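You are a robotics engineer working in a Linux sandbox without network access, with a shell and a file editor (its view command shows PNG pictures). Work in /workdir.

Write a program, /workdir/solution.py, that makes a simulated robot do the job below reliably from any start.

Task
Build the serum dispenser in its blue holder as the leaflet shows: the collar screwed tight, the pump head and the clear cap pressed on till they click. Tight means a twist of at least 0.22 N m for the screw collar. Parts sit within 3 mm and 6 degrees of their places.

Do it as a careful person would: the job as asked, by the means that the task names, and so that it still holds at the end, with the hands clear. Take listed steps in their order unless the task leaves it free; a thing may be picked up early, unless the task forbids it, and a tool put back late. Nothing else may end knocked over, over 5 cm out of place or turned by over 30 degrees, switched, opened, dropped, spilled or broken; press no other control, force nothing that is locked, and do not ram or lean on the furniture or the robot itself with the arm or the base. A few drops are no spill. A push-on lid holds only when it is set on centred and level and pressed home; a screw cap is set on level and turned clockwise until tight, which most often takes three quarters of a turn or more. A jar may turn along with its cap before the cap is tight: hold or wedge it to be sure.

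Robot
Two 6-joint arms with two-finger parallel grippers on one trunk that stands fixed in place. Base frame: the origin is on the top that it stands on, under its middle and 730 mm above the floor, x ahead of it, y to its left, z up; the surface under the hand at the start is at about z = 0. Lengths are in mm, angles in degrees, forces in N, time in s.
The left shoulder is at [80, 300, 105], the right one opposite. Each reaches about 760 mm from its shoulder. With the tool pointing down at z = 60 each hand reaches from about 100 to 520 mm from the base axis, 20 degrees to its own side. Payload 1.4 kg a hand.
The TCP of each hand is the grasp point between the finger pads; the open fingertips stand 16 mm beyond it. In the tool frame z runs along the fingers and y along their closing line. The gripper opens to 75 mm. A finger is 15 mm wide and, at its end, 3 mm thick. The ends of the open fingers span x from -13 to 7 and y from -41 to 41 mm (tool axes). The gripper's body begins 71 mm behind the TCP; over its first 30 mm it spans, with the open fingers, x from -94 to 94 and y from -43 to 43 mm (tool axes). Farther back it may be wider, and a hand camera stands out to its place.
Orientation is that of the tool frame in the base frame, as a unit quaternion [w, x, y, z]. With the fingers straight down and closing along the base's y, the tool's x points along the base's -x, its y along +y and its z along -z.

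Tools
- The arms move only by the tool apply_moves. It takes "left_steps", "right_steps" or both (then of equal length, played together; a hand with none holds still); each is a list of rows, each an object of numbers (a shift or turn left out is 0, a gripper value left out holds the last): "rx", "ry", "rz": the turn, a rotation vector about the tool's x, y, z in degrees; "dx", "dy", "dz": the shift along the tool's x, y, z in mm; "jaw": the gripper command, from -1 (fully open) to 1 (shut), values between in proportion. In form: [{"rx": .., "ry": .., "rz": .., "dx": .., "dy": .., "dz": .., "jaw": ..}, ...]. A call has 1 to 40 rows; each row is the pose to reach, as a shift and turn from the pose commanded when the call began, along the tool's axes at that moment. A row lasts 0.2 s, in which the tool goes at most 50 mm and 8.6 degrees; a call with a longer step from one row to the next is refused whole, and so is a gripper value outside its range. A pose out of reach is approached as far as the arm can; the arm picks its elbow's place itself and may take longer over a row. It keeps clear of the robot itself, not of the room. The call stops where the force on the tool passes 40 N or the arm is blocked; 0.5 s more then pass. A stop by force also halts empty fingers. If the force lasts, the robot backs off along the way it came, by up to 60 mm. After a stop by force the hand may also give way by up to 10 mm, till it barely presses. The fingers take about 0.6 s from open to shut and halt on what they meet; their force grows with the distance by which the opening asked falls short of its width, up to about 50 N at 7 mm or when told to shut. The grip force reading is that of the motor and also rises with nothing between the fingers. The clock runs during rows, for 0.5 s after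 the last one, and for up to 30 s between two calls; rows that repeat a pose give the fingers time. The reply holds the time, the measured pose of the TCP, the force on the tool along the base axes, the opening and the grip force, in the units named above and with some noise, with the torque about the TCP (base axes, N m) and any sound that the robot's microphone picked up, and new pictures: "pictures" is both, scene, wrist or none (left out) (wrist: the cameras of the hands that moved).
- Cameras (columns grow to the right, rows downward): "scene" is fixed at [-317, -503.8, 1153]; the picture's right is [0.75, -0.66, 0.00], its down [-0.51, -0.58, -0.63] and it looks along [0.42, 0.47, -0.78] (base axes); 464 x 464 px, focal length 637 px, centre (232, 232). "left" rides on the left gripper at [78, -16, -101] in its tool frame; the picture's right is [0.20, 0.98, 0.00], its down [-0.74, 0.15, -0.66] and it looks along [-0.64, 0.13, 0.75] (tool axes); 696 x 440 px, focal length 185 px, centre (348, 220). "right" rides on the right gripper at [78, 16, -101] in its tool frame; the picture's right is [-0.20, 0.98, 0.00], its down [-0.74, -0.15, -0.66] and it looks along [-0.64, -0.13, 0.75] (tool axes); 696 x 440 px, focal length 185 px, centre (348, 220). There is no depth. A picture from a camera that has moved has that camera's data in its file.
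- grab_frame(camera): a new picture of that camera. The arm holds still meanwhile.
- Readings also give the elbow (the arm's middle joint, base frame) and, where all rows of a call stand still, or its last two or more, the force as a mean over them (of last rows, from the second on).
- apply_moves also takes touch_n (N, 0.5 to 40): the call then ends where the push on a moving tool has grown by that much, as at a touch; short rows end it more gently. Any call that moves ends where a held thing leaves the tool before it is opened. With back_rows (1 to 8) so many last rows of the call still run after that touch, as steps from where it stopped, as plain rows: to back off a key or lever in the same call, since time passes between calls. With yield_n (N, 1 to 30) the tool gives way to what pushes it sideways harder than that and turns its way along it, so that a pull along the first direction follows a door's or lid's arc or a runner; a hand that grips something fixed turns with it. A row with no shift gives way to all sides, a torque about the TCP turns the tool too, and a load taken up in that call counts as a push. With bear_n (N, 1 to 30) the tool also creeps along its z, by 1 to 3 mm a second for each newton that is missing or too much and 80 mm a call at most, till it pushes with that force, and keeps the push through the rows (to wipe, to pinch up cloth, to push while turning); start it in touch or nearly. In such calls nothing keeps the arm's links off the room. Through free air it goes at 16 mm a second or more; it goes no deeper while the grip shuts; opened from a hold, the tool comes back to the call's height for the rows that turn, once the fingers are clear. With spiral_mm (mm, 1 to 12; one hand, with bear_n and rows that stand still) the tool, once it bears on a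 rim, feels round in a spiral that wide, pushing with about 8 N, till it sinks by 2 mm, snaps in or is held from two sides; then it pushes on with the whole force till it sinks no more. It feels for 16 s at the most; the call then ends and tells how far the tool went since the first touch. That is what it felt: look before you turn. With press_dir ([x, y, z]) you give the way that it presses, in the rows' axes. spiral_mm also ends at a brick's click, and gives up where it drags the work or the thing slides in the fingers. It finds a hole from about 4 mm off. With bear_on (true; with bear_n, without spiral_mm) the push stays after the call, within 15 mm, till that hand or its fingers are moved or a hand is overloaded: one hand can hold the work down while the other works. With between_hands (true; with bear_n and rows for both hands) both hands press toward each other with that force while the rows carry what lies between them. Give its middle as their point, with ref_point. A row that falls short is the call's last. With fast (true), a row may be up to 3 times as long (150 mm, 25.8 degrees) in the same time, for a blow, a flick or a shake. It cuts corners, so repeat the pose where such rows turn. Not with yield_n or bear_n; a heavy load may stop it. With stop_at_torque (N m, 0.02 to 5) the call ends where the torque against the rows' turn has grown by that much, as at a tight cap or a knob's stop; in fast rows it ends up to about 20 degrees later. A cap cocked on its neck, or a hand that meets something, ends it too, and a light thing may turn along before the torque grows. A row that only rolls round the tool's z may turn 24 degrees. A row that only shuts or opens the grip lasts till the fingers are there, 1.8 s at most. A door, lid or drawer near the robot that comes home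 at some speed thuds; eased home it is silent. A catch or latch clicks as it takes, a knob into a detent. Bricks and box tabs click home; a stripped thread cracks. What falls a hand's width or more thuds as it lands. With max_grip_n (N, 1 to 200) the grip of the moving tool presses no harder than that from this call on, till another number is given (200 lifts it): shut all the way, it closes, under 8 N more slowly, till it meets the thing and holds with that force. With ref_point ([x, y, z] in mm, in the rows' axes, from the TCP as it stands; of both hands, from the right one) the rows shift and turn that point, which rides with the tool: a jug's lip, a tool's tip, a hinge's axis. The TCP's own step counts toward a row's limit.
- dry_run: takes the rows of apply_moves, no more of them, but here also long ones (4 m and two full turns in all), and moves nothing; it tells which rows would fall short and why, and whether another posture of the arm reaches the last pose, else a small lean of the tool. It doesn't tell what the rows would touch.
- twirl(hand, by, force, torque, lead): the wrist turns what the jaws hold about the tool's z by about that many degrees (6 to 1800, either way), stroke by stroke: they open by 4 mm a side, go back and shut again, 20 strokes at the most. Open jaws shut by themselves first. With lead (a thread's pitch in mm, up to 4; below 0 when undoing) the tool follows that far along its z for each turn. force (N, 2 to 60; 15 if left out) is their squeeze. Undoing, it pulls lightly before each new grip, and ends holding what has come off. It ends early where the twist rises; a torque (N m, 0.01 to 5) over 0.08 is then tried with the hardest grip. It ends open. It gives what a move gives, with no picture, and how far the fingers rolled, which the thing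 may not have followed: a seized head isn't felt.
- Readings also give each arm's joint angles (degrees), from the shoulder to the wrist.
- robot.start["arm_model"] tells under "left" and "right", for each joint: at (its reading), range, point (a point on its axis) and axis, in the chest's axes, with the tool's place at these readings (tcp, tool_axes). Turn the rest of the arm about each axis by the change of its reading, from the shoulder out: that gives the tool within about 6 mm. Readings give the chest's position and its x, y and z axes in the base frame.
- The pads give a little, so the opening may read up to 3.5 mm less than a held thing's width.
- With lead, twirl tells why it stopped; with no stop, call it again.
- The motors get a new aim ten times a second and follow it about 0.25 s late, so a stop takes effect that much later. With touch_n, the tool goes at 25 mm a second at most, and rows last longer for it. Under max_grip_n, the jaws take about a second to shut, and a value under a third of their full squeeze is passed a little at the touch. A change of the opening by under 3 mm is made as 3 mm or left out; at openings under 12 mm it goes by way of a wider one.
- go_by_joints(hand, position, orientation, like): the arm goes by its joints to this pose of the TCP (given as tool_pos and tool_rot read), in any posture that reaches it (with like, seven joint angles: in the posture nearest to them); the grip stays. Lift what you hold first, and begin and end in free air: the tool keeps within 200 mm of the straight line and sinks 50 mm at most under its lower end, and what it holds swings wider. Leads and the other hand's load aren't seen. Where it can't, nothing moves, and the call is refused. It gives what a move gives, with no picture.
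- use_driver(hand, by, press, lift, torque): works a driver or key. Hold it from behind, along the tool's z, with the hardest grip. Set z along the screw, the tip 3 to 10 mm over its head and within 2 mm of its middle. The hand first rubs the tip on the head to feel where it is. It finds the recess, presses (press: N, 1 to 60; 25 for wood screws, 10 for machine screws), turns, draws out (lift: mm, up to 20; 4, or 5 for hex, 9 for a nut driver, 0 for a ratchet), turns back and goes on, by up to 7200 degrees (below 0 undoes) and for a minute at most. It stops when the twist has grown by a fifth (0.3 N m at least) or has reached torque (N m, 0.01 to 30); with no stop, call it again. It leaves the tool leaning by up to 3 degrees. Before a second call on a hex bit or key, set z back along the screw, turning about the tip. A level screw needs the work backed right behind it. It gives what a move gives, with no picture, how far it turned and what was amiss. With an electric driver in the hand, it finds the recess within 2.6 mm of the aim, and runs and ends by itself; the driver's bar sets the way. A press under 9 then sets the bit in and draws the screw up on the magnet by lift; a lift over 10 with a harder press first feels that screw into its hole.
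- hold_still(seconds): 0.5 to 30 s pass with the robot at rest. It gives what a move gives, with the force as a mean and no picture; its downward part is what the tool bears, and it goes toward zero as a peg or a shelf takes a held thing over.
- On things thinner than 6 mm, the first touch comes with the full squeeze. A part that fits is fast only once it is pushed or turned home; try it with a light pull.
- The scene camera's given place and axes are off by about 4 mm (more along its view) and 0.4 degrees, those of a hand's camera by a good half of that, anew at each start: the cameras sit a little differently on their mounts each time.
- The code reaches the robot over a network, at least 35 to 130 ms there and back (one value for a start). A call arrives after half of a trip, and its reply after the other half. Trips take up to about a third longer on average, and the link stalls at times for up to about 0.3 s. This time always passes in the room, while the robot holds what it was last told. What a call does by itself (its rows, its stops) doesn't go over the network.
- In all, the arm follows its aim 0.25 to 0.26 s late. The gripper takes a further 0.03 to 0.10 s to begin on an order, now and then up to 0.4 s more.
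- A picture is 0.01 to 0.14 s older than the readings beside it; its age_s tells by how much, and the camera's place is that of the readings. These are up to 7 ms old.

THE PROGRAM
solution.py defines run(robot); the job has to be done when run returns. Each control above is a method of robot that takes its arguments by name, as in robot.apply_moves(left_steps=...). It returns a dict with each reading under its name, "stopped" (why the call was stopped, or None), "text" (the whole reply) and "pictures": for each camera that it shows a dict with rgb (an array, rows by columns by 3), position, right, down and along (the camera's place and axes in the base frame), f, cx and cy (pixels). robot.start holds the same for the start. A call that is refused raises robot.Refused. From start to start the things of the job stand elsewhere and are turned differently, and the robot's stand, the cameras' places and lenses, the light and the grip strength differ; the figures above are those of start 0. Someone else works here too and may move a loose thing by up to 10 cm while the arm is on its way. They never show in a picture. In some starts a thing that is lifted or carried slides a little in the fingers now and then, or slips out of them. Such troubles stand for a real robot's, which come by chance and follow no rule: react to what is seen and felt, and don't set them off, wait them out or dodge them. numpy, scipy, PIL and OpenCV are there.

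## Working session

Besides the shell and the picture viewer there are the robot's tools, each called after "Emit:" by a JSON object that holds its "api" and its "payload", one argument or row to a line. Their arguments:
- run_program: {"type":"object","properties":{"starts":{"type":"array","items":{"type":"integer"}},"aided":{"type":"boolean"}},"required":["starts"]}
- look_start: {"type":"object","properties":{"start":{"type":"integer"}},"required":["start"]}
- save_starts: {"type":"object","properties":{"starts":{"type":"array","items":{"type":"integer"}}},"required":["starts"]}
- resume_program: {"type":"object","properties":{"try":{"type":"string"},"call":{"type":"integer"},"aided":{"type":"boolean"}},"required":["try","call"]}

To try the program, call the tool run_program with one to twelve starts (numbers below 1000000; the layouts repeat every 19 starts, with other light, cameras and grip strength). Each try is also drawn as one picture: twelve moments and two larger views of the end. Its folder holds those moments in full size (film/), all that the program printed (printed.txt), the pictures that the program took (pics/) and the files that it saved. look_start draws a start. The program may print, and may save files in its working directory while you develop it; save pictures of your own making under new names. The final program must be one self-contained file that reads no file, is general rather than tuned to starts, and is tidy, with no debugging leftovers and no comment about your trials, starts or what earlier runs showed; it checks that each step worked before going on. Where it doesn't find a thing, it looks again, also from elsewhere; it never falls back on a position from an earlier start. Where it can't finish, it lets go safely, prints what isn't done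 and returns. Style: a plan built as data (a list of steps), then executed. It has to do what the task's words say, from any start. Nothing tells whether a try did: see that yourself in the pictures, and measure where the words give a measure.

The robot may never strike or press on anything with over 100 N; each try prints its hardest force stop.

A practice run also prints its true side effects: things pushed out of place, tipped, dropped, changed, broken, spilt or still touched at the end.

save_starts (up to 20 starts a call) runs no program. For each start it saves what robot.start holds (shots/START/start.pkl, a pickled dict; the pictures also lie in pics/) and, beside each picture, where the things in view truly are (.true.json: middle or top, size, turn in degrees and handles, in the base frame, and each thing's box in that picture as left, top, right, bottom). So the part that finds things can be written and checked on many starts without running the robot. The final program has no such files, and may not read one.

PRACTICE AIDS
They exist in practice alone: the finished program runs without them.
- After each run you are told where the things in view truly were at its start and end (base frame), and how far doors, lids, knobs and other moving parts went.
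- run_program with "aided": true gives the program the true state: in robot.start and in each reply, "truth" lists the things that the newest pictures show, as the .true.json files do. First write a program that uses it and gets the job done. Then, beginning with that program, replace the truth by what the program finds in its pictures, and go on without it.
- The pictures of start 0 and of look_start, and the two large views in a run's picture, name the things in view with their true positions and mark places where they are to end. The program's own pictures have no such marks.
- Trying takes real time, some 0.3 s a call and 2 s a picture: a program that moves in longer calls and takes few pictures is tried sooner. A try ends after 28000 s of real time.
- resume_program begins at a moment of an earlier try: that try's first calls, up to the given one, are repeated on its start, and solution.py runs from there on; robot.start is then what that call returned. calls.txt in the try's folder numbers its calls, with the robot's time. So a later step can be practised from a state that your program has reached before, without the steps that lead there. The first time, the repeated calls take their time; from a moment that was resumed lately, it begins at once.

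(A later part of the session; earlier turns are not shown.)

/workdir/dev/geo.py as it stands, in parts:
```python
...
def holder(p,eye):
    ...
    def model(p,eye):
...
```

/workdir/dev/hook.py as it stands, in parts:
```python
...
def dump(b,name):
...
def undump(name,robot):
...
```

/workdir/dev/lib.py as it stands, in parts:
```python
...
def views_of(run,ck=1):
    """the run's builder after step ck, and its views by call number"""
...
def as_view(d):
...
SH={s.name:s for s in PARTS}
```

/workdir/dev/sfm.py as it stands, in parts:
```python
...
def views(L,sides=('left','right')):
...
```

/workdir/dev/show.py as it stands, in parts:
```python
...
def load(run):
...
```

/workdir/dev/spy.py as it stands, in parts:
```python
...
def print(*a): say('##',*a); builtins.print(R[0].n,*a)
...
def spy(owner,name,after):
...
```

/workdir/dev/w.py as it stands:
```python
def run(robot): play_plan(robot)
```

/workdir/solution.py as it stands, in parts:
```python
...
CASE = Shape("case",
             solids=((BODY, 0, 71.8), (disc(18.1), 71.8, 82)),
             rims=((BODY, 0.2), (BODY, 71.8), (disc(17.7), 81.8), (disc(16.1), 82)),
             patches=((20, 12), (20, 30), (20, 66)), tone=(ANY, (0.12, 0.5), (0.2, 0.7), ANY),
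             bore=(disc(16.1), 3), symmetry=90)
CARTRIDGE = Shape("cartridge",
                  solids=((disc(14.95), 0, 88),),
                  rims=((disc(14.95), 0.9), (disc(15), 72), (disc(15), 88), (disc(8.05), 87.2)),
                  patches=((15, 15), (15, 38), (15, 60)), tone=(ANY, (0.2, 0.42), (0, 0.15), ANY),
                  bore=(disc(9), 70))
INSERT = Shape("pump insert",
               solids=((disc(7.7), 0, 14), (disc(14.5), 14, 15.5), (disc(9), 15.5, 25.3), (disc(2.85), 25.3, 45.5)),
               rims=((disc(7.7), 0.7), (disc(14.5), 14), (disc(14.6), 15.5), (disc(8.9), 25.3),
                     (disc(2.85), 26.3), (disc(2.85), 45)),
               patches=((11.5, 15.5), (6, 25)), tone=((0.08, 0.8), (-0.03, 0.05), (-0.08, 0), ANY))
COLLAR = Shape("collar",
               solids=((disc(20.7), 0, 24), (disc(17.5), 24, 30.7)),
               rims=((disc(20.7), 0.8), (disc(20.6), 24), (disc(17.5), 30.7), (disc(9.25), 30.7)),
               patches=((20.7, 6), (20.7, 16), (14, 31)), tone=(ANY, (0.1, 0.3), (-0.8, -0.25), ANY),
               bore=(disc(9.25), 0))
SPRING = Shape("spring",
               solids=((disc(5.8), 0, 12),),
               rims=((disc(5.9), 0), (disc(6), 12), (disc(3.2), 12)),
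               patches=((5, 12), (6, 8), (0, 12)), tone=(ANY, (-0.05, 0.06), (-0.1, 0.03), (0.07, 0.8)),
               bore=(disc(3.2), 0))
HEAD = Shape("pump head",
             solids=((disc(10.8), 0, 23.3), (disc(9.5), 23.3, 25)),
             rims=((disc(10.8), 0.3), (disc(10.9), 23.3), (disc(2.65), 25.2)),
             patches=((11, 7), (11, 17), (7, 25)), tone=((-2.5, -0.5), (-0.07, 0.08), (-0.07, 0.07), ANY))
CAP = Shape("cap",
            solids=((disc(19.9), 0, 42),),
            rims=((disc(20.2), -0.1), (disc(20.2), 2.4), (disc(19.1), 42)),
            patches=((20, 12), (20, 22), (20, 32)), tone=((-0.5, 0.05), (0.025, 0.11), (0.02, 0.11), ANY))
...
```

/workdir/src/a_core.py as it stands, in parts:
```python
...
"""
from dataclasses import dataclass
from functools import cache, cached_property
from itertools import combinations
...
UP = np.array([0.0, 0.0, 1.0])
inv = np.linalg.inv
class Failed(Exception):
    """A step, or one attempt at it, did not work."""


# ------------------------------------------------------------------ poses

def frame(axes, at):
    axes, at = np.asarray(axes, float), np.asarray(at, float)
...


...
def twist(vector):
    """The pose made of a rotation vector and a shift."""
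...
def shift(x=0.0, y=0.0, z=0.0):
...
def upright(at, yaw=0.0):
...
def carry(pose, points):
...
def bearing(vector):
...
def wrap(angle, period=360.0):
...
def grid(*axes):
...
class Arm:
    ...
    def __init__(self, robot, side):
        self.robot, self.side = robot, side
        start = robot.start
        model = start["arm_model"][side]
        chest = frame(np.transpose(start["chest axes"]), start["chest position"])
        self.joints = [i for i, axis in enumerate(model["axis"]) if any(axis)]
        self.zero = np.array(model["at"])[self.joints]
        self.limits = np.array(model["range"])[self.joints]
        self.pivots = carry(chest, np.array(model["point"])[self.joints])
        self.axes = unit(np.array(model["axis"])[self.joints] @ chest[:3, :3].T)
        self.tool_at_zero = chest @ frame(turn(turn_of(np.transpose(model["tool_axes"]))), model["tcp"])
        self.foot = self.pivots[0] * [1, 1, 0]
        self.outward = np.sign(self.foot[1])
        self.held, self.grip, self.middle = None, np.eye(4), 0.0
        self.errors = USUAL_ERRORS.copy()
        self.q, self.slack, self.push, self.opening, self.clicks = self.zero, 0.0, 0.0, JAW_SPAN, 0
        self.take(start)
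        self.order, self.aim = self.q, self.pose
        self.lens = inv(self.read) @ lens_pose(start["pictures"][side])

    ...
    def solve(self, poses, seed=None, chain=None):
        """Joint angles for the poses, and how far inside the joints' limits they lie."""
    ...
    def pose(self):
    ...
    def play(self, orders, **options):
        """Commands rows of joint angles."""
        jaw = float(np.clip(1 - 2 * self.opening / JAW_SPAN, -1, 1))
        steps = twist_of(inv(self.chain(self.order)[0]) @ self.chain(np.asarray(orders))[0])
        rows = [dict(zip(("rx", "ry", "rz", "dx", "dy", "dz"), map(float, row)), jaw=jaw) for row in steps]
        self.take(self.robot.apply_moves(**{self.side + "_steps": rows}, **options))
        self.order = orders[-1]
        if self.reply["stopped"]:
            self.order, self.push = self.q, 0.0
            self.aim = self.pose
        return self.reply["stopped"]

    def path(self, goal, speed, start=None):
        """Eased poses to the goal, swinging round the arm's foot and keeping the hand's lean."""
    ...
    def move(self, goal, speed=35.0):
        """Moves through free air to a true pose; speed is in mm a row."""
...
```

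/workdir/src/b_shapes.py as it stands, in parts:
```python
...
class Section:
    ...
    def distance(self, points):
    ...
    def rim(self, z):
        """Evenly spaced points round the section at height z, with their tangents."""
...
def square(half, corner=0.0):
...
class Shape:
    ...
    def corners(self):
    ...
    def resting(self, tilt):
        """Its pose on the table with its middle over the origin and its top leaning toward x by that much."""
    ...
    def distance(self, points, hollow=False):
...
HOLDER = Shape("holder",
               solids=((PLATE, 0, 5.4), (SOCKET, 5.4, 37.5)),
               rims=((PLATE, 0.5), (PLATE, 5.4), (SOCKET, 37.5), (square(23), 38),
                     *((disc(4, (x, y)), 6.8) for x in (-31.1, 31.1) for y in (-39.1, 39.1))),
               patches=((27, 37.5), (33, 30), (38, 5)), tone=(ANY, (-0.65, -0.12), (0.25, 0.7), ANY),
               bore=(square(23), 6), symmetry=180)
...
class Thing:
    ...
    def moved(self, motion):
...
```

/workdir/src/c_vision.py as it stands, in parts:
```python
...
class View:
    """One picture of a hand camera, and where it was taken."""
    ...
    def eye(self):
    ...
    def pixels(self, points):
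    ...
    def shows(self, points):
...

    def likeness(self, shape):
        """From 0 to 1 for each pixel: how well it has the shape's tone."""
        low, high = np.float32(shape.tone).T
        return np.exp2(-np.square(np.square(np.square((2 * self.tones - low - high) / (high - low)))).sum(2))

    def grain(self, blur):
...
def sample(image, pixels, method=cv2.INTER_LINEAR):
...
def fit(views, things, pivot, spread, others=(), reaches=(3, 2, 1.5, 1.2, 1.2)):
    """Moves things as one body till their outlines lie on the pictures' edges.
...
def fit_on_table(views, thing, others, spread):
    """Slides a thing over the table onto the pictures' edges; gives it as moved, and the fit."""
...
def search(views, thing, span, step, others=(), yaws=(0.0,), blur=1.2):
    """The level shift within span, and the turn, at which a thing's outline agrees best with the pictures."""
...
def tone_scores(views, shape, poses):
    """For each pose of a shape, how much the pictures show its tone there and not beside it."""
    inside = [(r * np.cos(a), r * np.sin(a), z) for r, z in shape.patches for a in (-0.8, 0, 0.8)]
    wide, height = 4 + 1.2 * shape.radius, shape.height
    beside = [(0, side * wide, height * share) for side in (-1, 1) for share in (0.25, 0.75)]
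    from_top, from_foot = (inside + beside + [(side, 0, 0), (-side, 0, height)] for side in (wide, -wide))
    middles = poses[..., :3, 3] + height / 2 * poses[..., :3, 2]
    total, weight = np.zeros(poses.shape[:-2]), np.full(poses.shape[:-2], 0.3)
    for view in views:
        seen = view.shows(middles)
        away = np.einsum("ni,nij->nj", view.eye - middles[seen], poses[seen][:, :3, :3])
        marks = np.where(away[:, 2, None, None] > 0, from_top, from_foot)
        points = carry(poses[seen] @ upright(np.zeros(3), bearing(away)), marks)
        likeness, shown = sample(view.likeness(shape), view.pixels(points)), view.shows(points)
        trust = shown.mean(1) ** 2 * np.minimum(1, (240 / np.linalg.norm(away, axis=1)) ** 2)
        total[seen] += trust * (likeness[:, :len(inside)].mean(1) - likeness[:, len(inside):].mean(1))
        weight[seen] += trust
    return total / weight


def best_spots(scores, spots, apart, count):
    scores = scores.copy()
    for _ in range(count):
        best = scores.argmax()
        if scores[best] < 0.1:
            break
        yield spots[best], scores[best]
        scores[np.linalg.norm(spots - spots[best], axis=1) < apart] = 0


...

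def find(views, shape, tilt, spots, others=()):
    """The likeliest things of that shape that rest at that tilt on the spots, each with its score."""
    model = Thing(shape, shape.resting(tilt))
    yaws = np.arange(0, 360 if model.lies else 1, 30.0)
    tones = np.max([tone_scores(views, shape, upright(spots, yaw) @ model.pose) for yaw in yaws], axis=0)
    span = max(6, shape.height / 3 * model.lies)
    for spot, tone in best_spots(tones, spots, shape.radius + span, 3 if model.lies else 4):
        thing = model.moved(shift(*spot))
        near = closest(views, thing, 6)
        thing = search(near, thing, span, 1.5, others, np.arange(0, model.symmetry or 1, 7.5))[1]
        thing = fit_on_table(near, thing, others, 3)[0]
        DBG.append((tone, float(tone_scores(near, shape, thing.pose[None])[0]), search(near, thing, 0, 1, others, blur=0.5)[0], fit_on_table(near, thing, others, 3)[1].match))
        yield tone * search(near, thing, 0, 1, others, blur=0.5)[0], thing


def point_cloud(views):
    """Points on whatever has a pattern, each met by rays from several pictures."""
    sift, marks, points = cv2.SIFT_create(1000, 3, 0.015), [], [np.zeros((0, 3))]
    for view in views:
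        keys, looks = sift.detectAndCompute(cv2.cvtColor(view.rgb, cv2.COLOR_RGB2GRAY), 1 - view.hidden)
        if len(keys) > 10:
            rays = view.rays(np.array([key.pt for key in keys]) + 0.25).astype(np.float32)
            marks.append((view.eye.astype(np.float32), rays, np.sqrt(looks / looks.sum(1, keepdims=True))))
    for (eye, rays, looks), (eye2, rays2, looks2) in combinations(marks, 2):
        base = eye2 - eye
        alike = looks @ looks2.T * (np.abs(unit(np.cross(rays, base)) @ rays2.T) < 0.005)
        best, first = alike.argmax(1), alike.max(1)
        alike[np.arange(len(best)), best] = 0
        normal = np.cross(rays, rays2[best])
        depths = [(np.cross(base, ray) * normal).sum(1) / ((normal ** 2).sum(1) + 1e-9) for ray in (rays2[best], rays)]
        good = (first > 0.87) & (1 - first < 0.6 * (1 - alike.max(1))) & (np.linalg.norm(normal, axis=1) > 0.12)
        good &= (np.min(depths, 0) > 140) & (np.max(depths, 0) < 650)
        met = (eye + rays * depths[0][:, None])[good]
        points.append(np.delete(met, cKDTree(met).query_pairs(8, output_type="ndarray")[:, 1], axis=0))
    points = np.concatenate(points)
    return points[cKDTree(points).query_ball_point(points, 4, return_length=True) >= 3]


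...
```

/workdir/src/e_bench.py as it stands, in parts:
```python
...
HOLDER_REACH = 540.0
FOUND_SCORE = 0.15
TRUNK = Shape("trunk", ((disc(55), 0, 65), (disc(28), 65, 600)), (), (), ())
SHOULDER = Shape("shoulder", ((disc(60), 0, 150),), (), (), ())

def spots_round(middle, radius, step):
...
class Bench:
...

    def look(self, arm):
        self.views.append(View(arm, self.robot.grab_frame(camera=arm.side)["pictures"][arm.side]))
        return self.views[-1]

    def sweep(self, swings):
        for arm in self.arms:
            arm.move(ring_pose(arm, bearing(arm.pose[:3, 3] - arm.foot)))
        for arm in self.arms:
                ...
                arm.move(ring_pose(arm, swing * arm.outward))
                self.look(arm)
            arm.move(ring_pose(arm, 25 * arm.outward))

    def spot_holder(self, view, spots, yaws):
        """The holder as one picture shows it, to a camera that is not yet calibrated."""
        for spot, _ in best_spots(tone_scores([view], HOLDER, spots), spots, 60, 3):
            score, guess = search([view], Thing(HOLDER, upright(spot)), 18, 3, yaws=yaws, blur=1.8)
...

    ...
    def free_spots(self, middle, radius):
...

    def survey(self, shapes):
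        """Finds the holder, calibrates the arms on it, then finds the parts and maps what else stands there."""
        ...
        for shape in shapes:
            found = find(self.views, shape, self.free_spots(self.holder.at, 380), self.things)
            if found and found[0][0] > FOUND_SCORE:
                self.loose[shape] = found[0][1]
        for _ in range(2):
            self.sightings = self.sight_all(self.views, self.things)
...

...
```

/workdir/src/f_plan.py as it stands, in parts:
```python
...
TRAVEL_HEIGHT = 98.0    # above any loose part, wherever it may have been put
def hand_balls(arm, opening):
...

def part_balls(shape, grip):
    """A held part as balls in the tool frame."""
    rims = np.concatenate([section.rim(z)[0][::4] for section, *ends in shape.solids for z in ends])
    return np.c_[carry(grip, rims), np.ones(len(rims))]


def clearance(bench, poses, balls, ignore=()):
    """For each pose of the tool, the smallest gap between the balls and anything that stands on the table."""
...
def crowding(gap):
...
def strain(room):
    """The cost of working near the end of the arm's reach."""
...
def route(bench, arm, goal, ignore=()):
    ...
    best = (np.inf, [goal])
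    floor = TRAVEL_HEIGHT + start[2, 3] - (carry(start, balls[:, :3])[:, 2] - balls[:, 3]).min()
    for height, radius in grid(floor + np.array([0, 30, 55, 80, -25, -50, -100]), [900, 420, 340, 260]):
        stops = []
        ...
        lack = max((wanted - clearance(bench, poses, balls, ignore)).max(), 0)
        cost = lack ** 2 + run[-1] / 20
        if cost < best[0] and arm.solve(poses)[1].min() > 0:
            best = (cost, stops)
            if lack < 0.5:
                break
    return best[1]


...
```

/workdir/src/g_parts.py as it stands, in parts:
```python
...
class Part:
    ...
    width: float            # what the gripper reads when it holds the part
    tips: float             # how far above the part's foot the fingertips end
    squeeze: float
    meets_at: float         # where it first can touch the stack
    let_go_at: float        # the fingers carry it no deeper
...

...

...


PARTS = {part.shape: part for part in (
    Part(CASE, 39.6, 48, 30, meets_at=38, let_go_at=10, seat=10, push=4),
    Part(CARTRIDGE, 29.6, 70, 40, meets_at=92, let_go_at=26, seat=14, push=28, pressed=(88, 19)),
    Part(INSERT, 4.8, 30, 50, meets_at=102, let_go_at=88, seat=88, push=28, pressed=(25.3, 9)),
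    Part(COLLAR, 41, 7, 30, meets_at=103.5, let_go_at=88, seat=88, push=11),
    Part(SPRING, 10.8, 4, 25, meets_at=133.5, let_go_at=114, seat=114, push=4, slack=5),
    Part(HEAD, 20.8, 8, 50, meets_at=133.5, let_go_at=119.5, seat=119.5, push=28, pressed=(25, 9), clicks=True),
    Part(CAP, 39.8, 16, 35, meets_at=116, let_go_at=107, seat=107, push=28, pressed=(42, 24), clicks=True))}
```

```bash
cd /workdir && python3 - <<'EOF'
def sub(path, a, b, n=1):
    s=open(path).read(); assert s.count(a)>=1,(path,a); open(path,'w').write(s.replace(a,b) if n==0 else s.replace(a,b,n))
A='src/a_core.py'; B='src/b_shapes.py'; C='src/c_vision.py'; E='src/e_bench.py'; F='src/f_plan.py'; G='src/g_parts.py'
sub(A,'''from dataclasses import dataclass
''','''from contextlib import suppress
from dataclasses import dataclass
''')
sub(A,'''    """A step, or one attempt at it, did not work."""
''','''    """A step, or one attempt at it, did not work."""


class Slipped(Failed):
    """The held part has left the fingers."""
''')
sub(A,'''        self.held, self.grip, self.middle = None, np.eye(4), 0.0
''','''        self.held, self.held_width = None, 0.0      # the shape in the fingers
        self.grip, self.middle = np.eye(4), 0.0     # its pose in the tool frame; the y at which the fingers meet
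''')
sub(A,'''        if self.reply["stopped"]:
            self.order, self.push = self.q, 0.0
            self.aim = self.pose
        return self.reply["stopped"]
''','''        stopped = self.reply["stopped"]
        if stopped:
            self.order, self.push = self.q, 0.0
            self.aim = self.pose
        if self.held and ("left the tool" in str(stopped) or self.width < self.held_width - 2.5):
            lost, self.held = self.held, None
            raise Slipped(f"the {lost.name} has slipped out of the fingers")
        return stopped
''')
sub(C,'''        DBG.append((tone, float(tone_scores(near, shape, thing.pose[None])[0]), search(near, thing, 0, 1, others, blur=0.5)[0], fit_on_table(near, thing, others, 3)[1].match))
        yield tone * search(near, thing, 0, 1, others, blur=0.5)[0], thing
''','''        tone = tone_scores(near, shape, thing.pose[None])[0]
        yield max(tone, 0) * search(near, thing, 0, 1, others, blur=0.5)[0], thing
''')
sub(C,"    for spot, tone in best_spots(tones,","    for spot in best_spots(tones,")
sub(C,"        yield spots[best], scores[best]\n","        yield spots[best]\n")
sub(C,'''def best_spots(scores, spots, apart, count):
''','''def best_spots(scores, spots, apart, count):
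    """The spots at the highest peaks of the scores."""
''')
sub(C,'''def find(views, shape, tilt, spots, others=()):
    """The likeliest things of that shape that rest at that tilt on the spots, each with its score."""
''','''def candidates(views, shape, tilt, spots, others):
    """Things of that shape that may rest at that tilt on the spots, each with its score."""
''')
sub(C,'''def point_cloud(views):''','''def find(views, shape, tilts, spots, others, least):
    """The likeliest thing of that shape, if it scores that much; one that lies has to show more clearly."""
    found = [(score * (0.7 if tilt else 1), thing) for tilt in tilts
             for score, thing in candidates(views, shape, tilt, spots, others)]
    return max([(least, None), *found], key=lambda entry: entry[0])[1]


def point_cloud(views):''')
sub(C,'''    def likeness(self, shape):
        """From 0 to 1 for each pixel: how well it has the shape's tone."""
        low, high = np.float32(shape.tone).T
        return np.exp2(-np.square(np.square(np.square((2 * self.tones - low - high) / (high - low)))).sum(2))
''','''    def likeness(self, tone):
        """From 0 to 1 for each pixel: how well it has that tone."""
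        low, high = np.float32(tone).T
        off = np.square(np.square(np.square((2 * self.tones - low - high) / (high - low))))
        return np.exp2(-off @ np.ones(4, np.float32))
''')
sub(C,"    middles = poses[..., :3, 3] + height / 2 * poses[..., :3, 2]\n    total, weight = np.zeros(poses.shape[:-2]), np.full(poses.shape[:-2], 0.3)","    middles = poses[..., :3, 3] + height / 2 * poses[..., :3, 2]\n    total, weight = np.zeros(poses.shape[:-2]), np.full(poses.shape[:-2], 0.3)")
sub(C,"sample(view.likeness(shape), view.pixels(points))","sample(view.likeness(shape.tone), view.pixels(points))")
sub(C,'''    tones = np.max([tone_scores(views, shape, upright(spots, yaw) @ model.pose) for yaw in yaws], axis=0)
''','''    tones = np.max([tone_scores(views, shape, upright(spots, yaw) @ model.pose) for yaw in yaws], axis=0)
''')
sub(E,"for spot, _ in best_spots(tone_scores([view], HOLDER, spots), spots, 60, 3):","for spot in best_spots(tone_scores([view], HOLDER, upright(spots)), spots, 60, 3):")
sub(E,'''            found = find(self.views, shape, self.free_spots(self.holder.at, 380), self.things)
            if found and found[0][0] > FOUND_SCORE:
                self.loose[shape] = found[0][1]
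''','''            found = find(self.views, shape, [0], self.free_spots(self.holder.at, 380), self.things, FOUND_SCORE)
            if found:
                self.loose[shape] = found
''')
sub(E,'''    def look(self, arm):
        self.views.append(View(arm, self.robot.grab_frame(camera=arm.side)["pictures"][arm.side]))
        return self.views[-1]
''','''    def look(self, arm):
        return View(arm, self.robot.grab_frame(camera=arm.side)["pictures"][arm.side])
''')
sub(E,"                self.look(arm)\n            arm.move(ring","                self.views.append(self.look(arm))\n            arm.move(ring")
sub(E,"            self.look(arm)\n        arm.move(ring","            self.views.append(self.look(arm))\n        arm.move(ring")
sub(E,'''    def survey(self, shapes):''','''    def bare_spots(self, near):
        """A few spots near a point where the table is bare and has the most room."""
        spots = spots_round(near, 200, 15)
        patches = spots[:, None] + grid([-25, 0, 25], [-25, 0, 25], [0])
        shown = np.array([view.shows(patches) & (np.linalg.norm(view.eye - patches, axis=2) < 450) for view in self.views])
        alike = np.array([sample(view.likeness(TABLE_TONE), view.pixels(patches)) for view in self.views])
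        bare = ((alike * shown).sum(0) / (shown.sum(0) + 1)).min(1) > 0.45
        room = np.min([self.clutter.query(spots + 20 * UP)[0],
                       *(thing.distance(spots + 5 * UP) for thing in self.things + self.frame)], axis=0)
        scores = bare * (np.minimum(room, 100) - 30 - np.linalg.norm(spots - near, axis=1) / 10)
        return np.array([*best_spots(scores, spots, 70, 6)]).reshape(-1, 3)

    def survey(self, shapes):''')
sub(E,"FOUND_SCORE = 0.15\n","FOUND_SCORE = 0.15\nTABLE_TONE = ((-0.25, 0.25), (-0.06, 0.06), (-0.06, 0.06), (-0.06, 0.06))\n")
sub(F,'''def part_balls(shape, grip):
    """A held part as balls in the tool frame."""
    rims = np.concatenate([section.rim(z)[0][::4] for section, *ends in shape.solids for z in ends])
    return np.c_[carry(grip, rims), np.ones(len(rims))]
''','''def part_balls(shape, grip):
    """A held part as balls in the tool frame."""
    points = carry(grip, shape.corners[::4])
    return np.c_[points, np.ones(len(points))]
''')
sub(F,'''    floor = TRAVEL_HEIGHT + start[2, 3] - (carry(start, balls[:, :3])[:, 2] - balls[:, 3]).min()
''','''    floor = TRAVEL_HEIGHT + max((balls[:, 3] - balls[:, :3] @ pose[2, :3]).max() for pose in (start, goal))
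''')
sub(F,'''        cost = lack ** 2 + run[-1] / 20
        if cost < best[0] and arm.solve(poses)[1].min() > 0:
            best = (cost, stops)
            if lack < 0.5:
                break
''','''        beyond = (arm.solve(poses)[1] <= 0).sum()
        cost = lack ** 2 + run[-1] / 20 + 1e4 * beyond
        if cost < best[0]:
            best = (cost, stops)
            if lack < 0.5 and not beyond:
                break
''')
s=open(F).read()
s+='''

def swoop(poses):
    """For poses of the hand near the table, the poses that lead down to them from an easier pitch."""
    ahead = np.cross(poses[..., :3, 1], UP)
    pitch = np.degrees(np.arctan2((poses[..., :3, 2] * ahead).sum(-1), -poses[..., 2, 2]))
    return np.array([shift(z=rise) @ poses @ twist(np.multiply.outer((pitch - 10) * share, [0, 1, 0, 0, 0, 0]))
                     for rise, share in ((75, 0.5), (40, 0.15), (0, 0))])


def swoop_costs(bench, arm, poses, opening):
    """What it costs to swoop down to each pose; infinite where the arm can't."""
    costs, steepness = np.full(poses.shape[:-2], np.inf), -poses[..., 2, 2]
    gaps = np.zeros(costs.shape)
    gaps[steepness > 0.35] = clearance(bench, swoop(poses[steepness > 0.35]), hand_balls(arm, opening)).min(0)
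    free = gaps > 6
    if free.any():
        costs[free] = strain(arm.solve(swoop(poses[free]))[1].min(0)) + crowding(gaps[free]) + 1 / steepness[free]
    return costs


def plan_set_down(bench, part, pose, holds, arms):
    """The arm, the hold and the place on the table that bring a part in that pose nearest to standing.

    A hold is a pose of the hand in the part's frame. Where no hold reaches from the part's pose to
    an upright one, it is first laid where one does.
    """
    shape, spots = part.shape, bench.bare_spots(pose[:3, 3] * [1, 1, 0])
    rights_itself = np.degrees(np.arctan(shape.solids[0][0].x / shape.height))
    rests = np.array([shape.resting(tilt) for tilt in (0, rights_itself, *shape.tilts)])
    stands = upright(spots[:, None], np.arange(0, 360, 30.0)).reshape(-1, 4, 4)
    places = (stands @ rests[:, None]).reshape(-1, 4, 4)
    hands = np.r_[[pose], places][:, None] @ holds
    costs = np.stack([swoop_costs(bench, arm, hands, part.opening) for arm in arms], 1)
    first, costs = 0 if arms[0].held else costs[0], costs[1:]
    to_go = np.repeat([0, 5] + [500] * len(shape.tilts), len(stands))
    for _ in range(2):
        by_hold = (costs + to_go[:, None, None]).min(0, initial=np.inf)
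        to_go = np.minimum(to_go, 15 + (costs + by_hold).min((1, 2)))
    yaws = np.stack([wrap(bearing(hands[..., :3, 1]) - 90 - bearing(hands[..., :3, 3] - arm.foot)) for arm in arms], 1)
    totals = first + costs + to_go[:, None, None] + ((yaws[1:] - yaws[0]) / 80) ** 2
    if not np.isfinite(totals).any():
        raise Failed(f"there is no way to set the {shape.name} down")
    place, arm, hold = np.unravel_index(totals.argmin(), totals.shape)
    return arms[arm], holds[hold], places[place]
'''
open(F,'w').write(s)
sub(G,'''    tips: float             # how far above the part's foot the fingertips end
''','''    tips: float             # how far above the part's foot the fingertips end
    handle: float           # how far from its foot it is gripped when it has fallen over
''')
for a,b in (("39.6, 48, ","39.6, 48, 61, "),("29.6, 70, ","29.6, 70, 70, "),("4.8, 30, ","4.8, 30, 38, "),("41, 7, ","41, 7, 16, "),("10.8, 4, ","10.8, 4, 7, "),("20.8, 8, ","20.8, 8, 16, "),("39.8, 16, ","39.8, 16, 28, ")): sub(G,a,b)
EOF
grep -h "measure" runs/029_*/spy.txt runs/030_*/spy.txt | awk '{ $1=""; print }' | sort | awk '{print}' | cut -c1-90 | awk '{k=$2; if($2=="pump")k=$3; a[k]=a[k] " |" substr($0,index($0,k)+length(k))} END{for(k in a) print k, a[k]}' | sed 's#/[0-9]*##g' | fold -w 220
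```

```text
insert  | 87.2 m0.82 m0.75 m0.62 | 87.6 m0.76 m0.73 m0.53 | 87.6 m0.76 m0.68 m0.62 | 87.9 m0.69 m0.62 m0.40 | 87.9 m0.80 m0.66 m0.52 | 88.0 m0.75 m0.68 m0.61 | 88.4 m0.71 m0.69 m0.50 | 88.5 m0.78 m0.81 m0.52 | 89.0 m0.71
 m0.75 m0.47 | 89.1 m0.75 m0.76 m0.54 | 89.2 m0.75 m0.74 m0.50 | 89.3 m0.63 m0.62 m0.56 | 89.4 m0.83 m0.83 m0.60 | 89.7 m0.69 m0.67 m0.62 | 89.8 m0.71 m0.77 m0.54 | 90.1 m0.63 m0.66 m0.51
cap  | 106.6 m0.80 m0.77 m0.49 | 106.7 m0.70 m0.57 m0.49 | 106.8 m0.56 m0.55 m0.40 | 106.8 m0.64 m0.61 m0.46 | 106.9 m0.64 m0.63 m0.40 | 106.9 m0.67 m0.60 m0.47 | 107.1 m0.61 m0.59 m0.35 | 107.1 m0.76 m0.71 m0.41 | 107.1
 m0.76 m0.71 m0.46 | 107.3 m0.67 m0.63 m0.44 | 107.3 m0.76 m0.76 m0.47 | 107.4 m0.62 m0.60 m0.47 | 107.9 m0.67 m0.65 m0.46 | 109.0 m0.68 m0.71 m0.43 | 109.1 m0.63 m0.69 m0.44 | 109.3 m0.62 m0.63 m0.42 | 109.4 m0.57 m0.58
 m0.44
cartridge  | 13.4 m0.93 m0.93 m0.73 m0.47 m0.45 m0.43 | 13.4 m0.94 m0.94 m0.48 m0.47 m0.53 m0.47 m0.43 | 13.6 m0.93 m0.93 m0.46 m0.36 m0.32 m0.39 m0.35 | 13.6 m0.96 m0.95 m0.51 m0.46 m0.40 m0.47 m0.40 | 13.6 m0.98 m0.99 
m0.49 m0.39 m0.29 m0.40 m0.33 | 13.7 m0.88 m0.86 m0.40 m0.41 m0.35 m0.40 m0.35 | 13.8 m0.88 m0.86 m0.46 m0.43 m0.44 m0.47 | 13.9 m0.87 m0.87 m0.38 m0.34 m0.32 m0.38 m0.25 | 13.9 m0.92 m0.92 m0.47 m0.37 m0.36 m0.41 | 14.0
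 m0.88 m0.88 m0.44 m0.37 m0.33 m0.37 m0.27 | 14.3 m0.86 m0.86 m0.43 m0.32 m0.32 m0.43 m0.38 | 14.4 m0.79 m0.78 m0.38 m0.32 m0.27 m0.43 m0.27 | 14.4 m0.88 m0.89 m0.36 m0.25 m0.30 m0.36 m0.22 | 14.4 m0.90 m0.90 m0.47 m0.35
 m0.31 m0.37 m0.33 | 14.6 m0.91 m0.87 m0.42 m0.35 m0.36 m0.42 m0.34 | 14.8 m0.87 m0.88 m0.36 m0.27 m0.24 m0.39 | 23.7 m0.49 m0.39 m0.92 m0.92 m0.91 m0.46 | 24.1 m0.46 m0.55 m0.47 m0.91 m0.90 m0.53 | 24.2 m0.44 m0.46 m0.3
6 m0.87 m0.86 m0.35 | 24.5 m0.47 m0.50 m0.36 m0.93 m0.93 m0.58 m0.32 | 24.5 m0.53 m0.54 m0.62 m0.95 m0.95 m0.73 m0.40 | 24.7 m0.46 m0.57 m0.49 m0.92 m0.93 m0.60 | 24.8 m0.40 m0.52 m0.46 m0.90 m0.90 m0.48 m0.35 | 24.8 m0.
44 m0.52 m0.51 m0.90 m0.90 m0.52 m0.44 | 24.9 m0.37 m0.48 m0.48 m0.86 m0.86 m0.48 m0.39 | 25.3 m0.23 m0.36 m0.28 m0.85 m0.83 m0.38 m0.23 | 25.5 m0.28 m0.44 m0.47 m0.89 m0.87 m0.87 m0.39 | 25.5 m0.42 m0.45 m0.54 m0.92 m0.
92 m0.91 m0.31 | 26.0 m0.26 m0.44 m0.43 m0.91 m0.93 m0.93 m0.29 | 26.1 m0.27 m0.47 m0.51 m0.91 m0.91 m0.92 m0.35 | 26.6 m0.49 m0.57 m0.59 m0.90 m0.91 m0.90 m0.46 | 27.0 m0.26 m0.39 m0.38 m0.83 m0.83 m0.84 m0.28
the  | left arm was stopped on its way: stopped in row 7 (left hand): the held thing left | right arm was stopped on its way: stopped in row 6 (right hand): the held thing le | right arm was stopped on its way: stopped i
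n row 7 (right hand): the held thing le
case  | 10.0 m0.50 | 10.0 m0.53 m0.49 m0.38 | 10.0 m0.70 | 10.0 m0.70 m0.63 | 10.1 m0.60 m0.49 m0.32 | 10.1 m0.66 m0.58 m0.39 | 10.2 m0.73 m0.72 m0.55 | 10.3 m0.59 | 10.3 m0.73 m0.59 m0.49 | 10.3 m0.78 m0.66 m0.63 | 10.4
 m0.67 | 10.4 m0.68 | 10.4 m0.76 | 10.5 m0.77 | 10.6 m0.73 | 9.9 m0.68
spring  | 113.1 m0.73 m0.61 m0.60 | 113.5 m0.67 | 113.7 m0.78 | 113.8 m0.60 | 114.0 m0.71 | 114.0 m0.75 m0.64 m0.52 | 114.1 m0.71 | 114.2 m0.77 | 114.2 m0.80 | 114.6 m0.78 | 114.7 m0.79 m0.58 m0.47 | 115.0 m0.78 | 115.4 
m0.71 | 115.7 m0.64 m0.69 m0.37 | 120.2 m0.69 m0.61 m0.73
head  | 118.0 m0.47 m0.31 m0.29 | 118.2 m0.94 m0.67 m0.52 | 118.3 m0.95 m0.66 m0.49 | 118.8 m0.67 m0.50 m0.36 | 118.9 m0.92 m0.54 m0.39 | 118.9 m0.93 m0.65 m0.51 | 119.0 m0.86 m0.59 m0.47 | 119.1 m0.87 m0.59 m0.50 | 119.
2 m0.92 m0.93 m0.43 | 119.3 m0.81 m0.46 m0.43 | 119.5 m0.90 m0.89 m0.55 | 119.5 m0.94 m0.93 m0.61 | 119.7 m0.91 m0.91 m0.51 | 120.0 m0.75 m0.73 m0.33 | 125.9 m0.51 m0.44 m0.53
collar  | 80.9 m0.68 m0.64 m0.51 | 81.0 m0.71 m0.70 m0.60 | 81.0 m0.72 m0.71 m0.53 | 81.0 m0.73 m0.67 m0.52 | 81.1 m0.69 m0.65 m0.60 | 81.1 m0.76 m0.72 m0.65 | 81.2 m0.68 m0.66 m0.54 | 81.2 m0.74 m0.71 m0.65 | 81.2 m0.78
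 m0.77 m0.74 | 81.3 m0.56 m0.52 m0.50 | 81.6 m0.73 m0.70 m0.65 | 81.6 m0.76 m0.71 m0.69 | 81.8 m0.65 m0.63 m0.61 | 82.3 m0.79 m0.71 m0.68 | 82.4 m0.41 m0.40 m0.35 | 87.0 m0.66 m0.45 m0.41 | 87.1 m0.77 | 87.4 m0.74 | 87.4
 m0.83 m0.68 m0.34 | 87.5 m0.79 m0.53 m0.37 | 87.5 m0.81 | 87.6 m0.82 m0.81 | 87.6 m0.84 m0.80 m0.62 | 87.7 m0.84 | 87.7 m0.87 | 87.8 m0.78 | 87.8 m0.79 | 88.1 m0.66 | 88.1 m0.83 m0.83 m0.34 | 88.2 m0.84
```

```bash
cd /workdir/dev && cat > m2.py <<'EOF'
from lib import *
import os,re
out=[]
for d in sorted(glob.glob('/workdir/runs/029_*')+glob.glob('/workdir/runs/030_*')):
    run=os.path.basename(d); S=open(d+'/spy.txt').read().split('\n')
    cks=sorted(int(re.search(r'ck(\d+)_',f)[1]) for f in glob.glob(d+'/ck*'))
    if max(cks)<3: continue
    b,V=views_of(run,max(cks)); step=0; last={}
    for l in S:
        w=l.split()
        if '=====' in l: step=int(w[2])
        if len(w)>1 and w[1]=='measure': last[step]=int(w[0])
    for st,k in last.items():
        if st+1 not in cks: continue
        bb=undump(glob.glob(f'{d}/ck{st+1}_*')[0],None); v=V[k]; v.truth=None; v.arm=None
        out.append(dict(run=run,step=st,view=v.__dict__,axis=bb.axis,holder=bb.bench.holder.pose,stack=[(t.shape.name,t.pose) for t in bb.bench.stack]))
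pickle.dump(out,open('meas.pkl','wb')); print(len(out))
EOF
python3 m2.py; cat > m3.py <<'EOF'
from lib import *
M=pickle.load(open('meas.pkl','rb')); ORDER={1:CASE,2:CARTRIDGE,3:INSERT,4:COLLAR,5:COLLAR,6:SPRING,7:HEAD,8:CAP}; R={}
for c in M:
    v=as_view(c['view']); st=c['step']; stack=[Thing(SH[n],p) for n,p in c['stack']]; H=Thing(HOLDER,c['holder'])
    base=stack[0]; drift=c['axis']@inv(upright(base.at*[1,1,0],bearing(base.pose[:3,0])))
    for kind,s,others in (('present',st,stack[:-1]),('absent',st+1,stack)):
        if s not in ORDER or (s==5 and kind=='absent'): continue
        sh=ORDER[s]; h=82 if s==5 else PARTS[sh].seat; O=[t.moved(drift) for t in [H]+others]
        g=Thing(sh,c['axis']@shift(z=h)); f=fit([v],[g],g.pose,[0,0,3,1.5,1.5,1] if s==1 else [0.3,0.3,0,0.25,0.25,2],O); t=g.moved(f.motion)
        R.setdefault((s,sh.name,kind),[]).append((f.match,search([v],t,0,1,O,blur=0.5)[0],tone_scores([v],sh,t.pose[None])[0],(inv(c['axis'])@t.pose)[2,3]-h))
for k in sorted(R):
    A=np.array(R[k]); print(k,len(A)); 
    for n,a in zip(('match','agree','tone','dz'),A.T): print('    ',n,np.sort(a).round(2))
EOF
python3 m3.py
```

```text
118
(1, 'case', 'present') 16
     match [0.5  0.53 0.59 0.6  0.66 0.67 0.68 0.68 0.7  0.7  0.73 0.73 0.73 0.76 0.77 0.78]
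     agree [0.62 0.63 0.63 0.63 0.63 0.63 0.64 0.65 0.65 0.65 0.67 0.7  0.7  0.7  0.71 0.71]
     tone [0.49 0.5  0.52 0.53 0.53 0.54 0.55 0.58 0.58 0.59 0.59 0.59 0.6  0.6  0.66 0.67]
     dz [-0.11  0.02  0.02  0.03  0.05  0.05  0.1   0.17  0.34  0.34  0.34  0.38  0.41  0.42  0.53  0.6 ]
(2, 'cartridge', 'absent') 16
     match [0.19 0.2  0.21 0.21 0.23 0.24 0.24 0.24 0.24 0.25 0.26 0.26 0.27 0.3  0.34 0.37]
     agree [0.14 0.15 0.16 0.16 0.17 0.17 0.17 0.17 0.18 0.19 0.19 0.22 0.23 0.23 0.23 0.23]
     tone [-0.    0.    0.    0.    0.    0.    0.    0.    0.    0.    0.    0.    0.    0.03  0.04  0.05]
     dz [-1.69 -1.29 -1.19 -1.05 -0.95 -0.72 -0.52 -0.48 -0.46 -0.44 -0.16 -0.13  0.07  0.37  0.51  0.85]
(2, 'cartridge', 'present') 16
     match [0.79 0.86 0.87 0.87 0.88 0.88 0.88 0.88 0.9  0.91 0.92 0.93 0.93 0.94 0.96 0.98]
     agree [0.71 0.71 0.71 0.74 0.74 0.74 0.75 0.75 0.76 0.77 0.77 0.78 0.78 0.78 0.78 0.79]
     tone [-0.01 -0.   -0.   -0.    0.    0.    0.    0.    0.    0.    0.    0.    0.    0.    0.01  0.03]
     dz [-0.85 -0.6  -0.59 -0.37 -0.35 -0.34 -0.18 -0.14 -0.14  0.02  0.2   0.34  0.37  0.44  0.58  0.7 ]
(3, 'pump insert', 'absent') 16
     match [0.31 0.32 0.35 0.36 0.37 0.38 0.38 0.38 0.39 0.4  0.43 0.44 0.44 0.47 0.51 0.53]
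     agree [0.18 0.22 0.22 0.24 0.27 0.27 0.28 0.28 0.29 0.29 0.3  0.3  0.31 0.31 0.33 0.34]
     tone [0.24 0.26 0.28 0.28 0.31 0.31 0.33 0.33 0.34 0.34 0.35 0.35 0.35 0.36 0.36 0.37]
     dz [-2.2  -2.13 -2.02 -2.   -1.91 -1.87 -1.84 -1.82 -1.56 -1.54 -1.49 -1.44 -1.41 -1.19 -1.15 -1.  ]
(3, 'pump insert', 'present') 15
     match [0.63 0.69 0.69 0.71 0.71 0.71 0.75 0.75 0.75 0.76 0.76 0.78 0.8  0.82 0.83]
     agree [0.45 0.48 0.48 0.48 0.49 0.49 0.49 0.5  0.5  0.51 0.51 0.52 0.56 0.57 0.62]
     tone [0.31 0.4  0.47 0.51 0.53 0.54 0.55 0.55 0.58 0.61 0.62 0.65 0.68 0.68 0.69]
     dz [-0.8  -0.44 -0.39 -0.36 -0.11 -0.1  -0.02  0.38  0.57  0.74  1.2   1.3   1.35  1.4   1.71]
(4, 'collar', 'absent') 15
     match [0.17 0.19 0.23 0.25 0.25 0.25 0.26 0.26 0.26 0.27 0.28 0.3  0.33 0.34 0.34]
     agree [0.   0.03 0.03 0.04 0.07 0.08 0.08 0.09 0.09 0.1  0.1  0.1  0.11 0.12 0.13]
     tone [-0.15  0.    0.    0.    0.    0.    0.    0.    0.    0.    0.    0.    0.    0.    0.  ]
     dz [-1.06 -0.83 -0.74 -0.6  -0.56 -0.56 -0.4  -0.32 -0.25 -0.2  -0.08  0.33  0.54  0.55  0.69]
(4, 'collar', 'present') 15
     match [0.66 0.66 0.74 0.77 0.78 0.79 0.79 0.81 0.82 0.83 0.83 0.84 0.84 0.84 0.87]
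     agree [0.63 0.66 0.67 0.68 0.68 0.68 0.68 0.68 0.69 0.69 0.7  0.7  0.7  0.71 0.71]
     tone [0.48 0.5  0.5  0.51 0.51 0.54 0.59 0.6  0.61 0.65 0.68 0.69 0.71 0.74 0.74]
     dz [-1.03 -0.89 -0.58 -0.58 -0.52 -0.51 -0.4  -0.4  -0.35 -0.3  -0.22 -0.21  0.    0.12  0.15]
(5, 'collar', 'present') 15
     match [0.41 0.56 0.65 0.68 0.68 0.69 0.71 0.72 0.73 0.73 0.74 0.76 0.76 0.78 0.79]
     agree [0.6  0.65 0.66 0.67 0.68 0.68 0.68 0.68 0.69 0.69 0.7  0.7  0.71 0.71 0.74]
     tone [0.32 0.34 0.38 0.38 0.39 0.39 0.39 0.4  0.41 0.43 0.44 0.46 0.47 0.48 0.49]
     dz [-1.05 -1.01 -1.01 -0.96 -0.91 -0.86 -0.85 -0.84 -0.81 -0.73 -0.44 -0.36 -0.2   0.31  0.39]
(6, 'spring', 'absent') 15
     match [0.19 0.27 0.28 0.28 0.29 0.31 0.35 0.36 0.37 0.38 0.4  0.42 0.44 0.45 0.5 ]
     agree [-0.21 -0.18 -0.08 -0.07 -0.05 -0.04 -0.04 -0.    0.01  0.02  0.06  0.1   0.1   0.13  0.14]
     tone [0.18 0.24 0.26 0.26 0.26 0.3  0.31 0.34 0.34 0.34 0.35 0.37 0.39 0.43 0.48]
     dz [-4.27 -3.84 -3.79 -3.1  -3.06 -3.02 -2.31 -2.   -1.88 -1.76 -1.6  -1.29 -1.22 -0.95  0.04]
(6, 'spring', 'present') 14
     match [0.6  0.64 0.67 0.71 0.71 0.71 0.73 0.75 0.77 0.78 0.78 0.78 0.79 0.8 ]
     agree [0.24 0.25 0.27 0.28 0.31 0.32 0.33 0.33 0.36 0.37 0.37 0.38 0.38 0.44]
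     tone [0.07 0.12 0.14 0.17 0.26 0.29 0.34 0.34 0.37 0.38 0.39 0.42 0.5  0.53]
     dz [-0.9  -0.53 -0.35 -0.25 -0.22 -0.01  0.02  0.09  0.22  0.24  0.64  0.71  0.98  1.42]
(7, 'pump head', 'absent') 14
     match [0.11 0.14 0.18 0.18 0.2  0.2  0.21 0.21 0.23 0.24 0.26 0.28 0.3  0.35]
     agree [-0.01  0.    0.    0.    0.01  0.01  0.01  0.02  0.02  0.03  0.03  0.03  0.07  0.11]
     tone [-0.19 -0.13 -0.09 -0.09 -0.07 -0.05 -0.04  0.    0.    0.01  0.01  0.03  0.03  0.04]
     dz [-0.89 -0.51 -0.32 -0.23 -0.14 -0.13 -0.03  0.03  0.11  0.12  0.34  0.37  0.42  0.67]
(7, 'pump head', 'present') 14
     match [0.47 0.67 0.75 0.81 0.86 0.87 0.9  0.91 0.92 0.92 0.93 0.94 0.94 0.95]
     agree [0.22 0.6  0.63 0.65 0.67 0.68 0.68 0.68 0.7  0.71 0.73 0.74 0.74 0.75]
     tone [0.   0.   0.   0.   0.03 0.06 0.12 0.14 0.28 0.34 0.36 0.38 0.41 0.76]
     dz [-1.53 -1.34 -1.24 -0.68 -0.65 -0.6  -0.55 -0.43 -0.42 -0.24 -0.03  0.02  0.13  0.48]
(8, 'cap', 'absent') 14
     match [0.25 0.32 0.32 0.33 0.33 0.34 0.36 0.37 0.38 0.4  0.4  0.43 0.44 0.45]
     agree [0.2  0.2  0.23 0.24 0.25 0.27 0.28 0.28 0.28 0.29 0.3  0.3  0.31 0.32]
     tone [-0.13 -0.12 -0.   -0.   -0.   -0.   -0.   -0.   -0.   -0.   -0.   -0.   -0.    0.  ]
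     dz [-1.36 -1.11 -1.11 -0.93 -0.59 -0.56 -0.54 -0.53 -0.46 -0.38 -0.02  0.01  0.12  0.16]
(8, 'cap', 'present') 13
     match [0.56 0.61 0.62 0.64 0.64 0.67 0.67 0.68 0.7  0.76 0.76 0.76 0.8 ]
     agree [0.36 0.38 0.39 0.41 0.41 0.44 0.44 0.46 0.46 0.47 0.61 0.64 0.65]
     tone [0.   0.   0.   0.   0.02 0.02 0.02 0.04 0.05 0.06 0.06 0.11 0.14]
     dz [-0.44 -0.31 -0.19 -0.16 -0.15 -0.13 -0.09  0.06  0.06  0.09  0.26  0.3   0.43]
```

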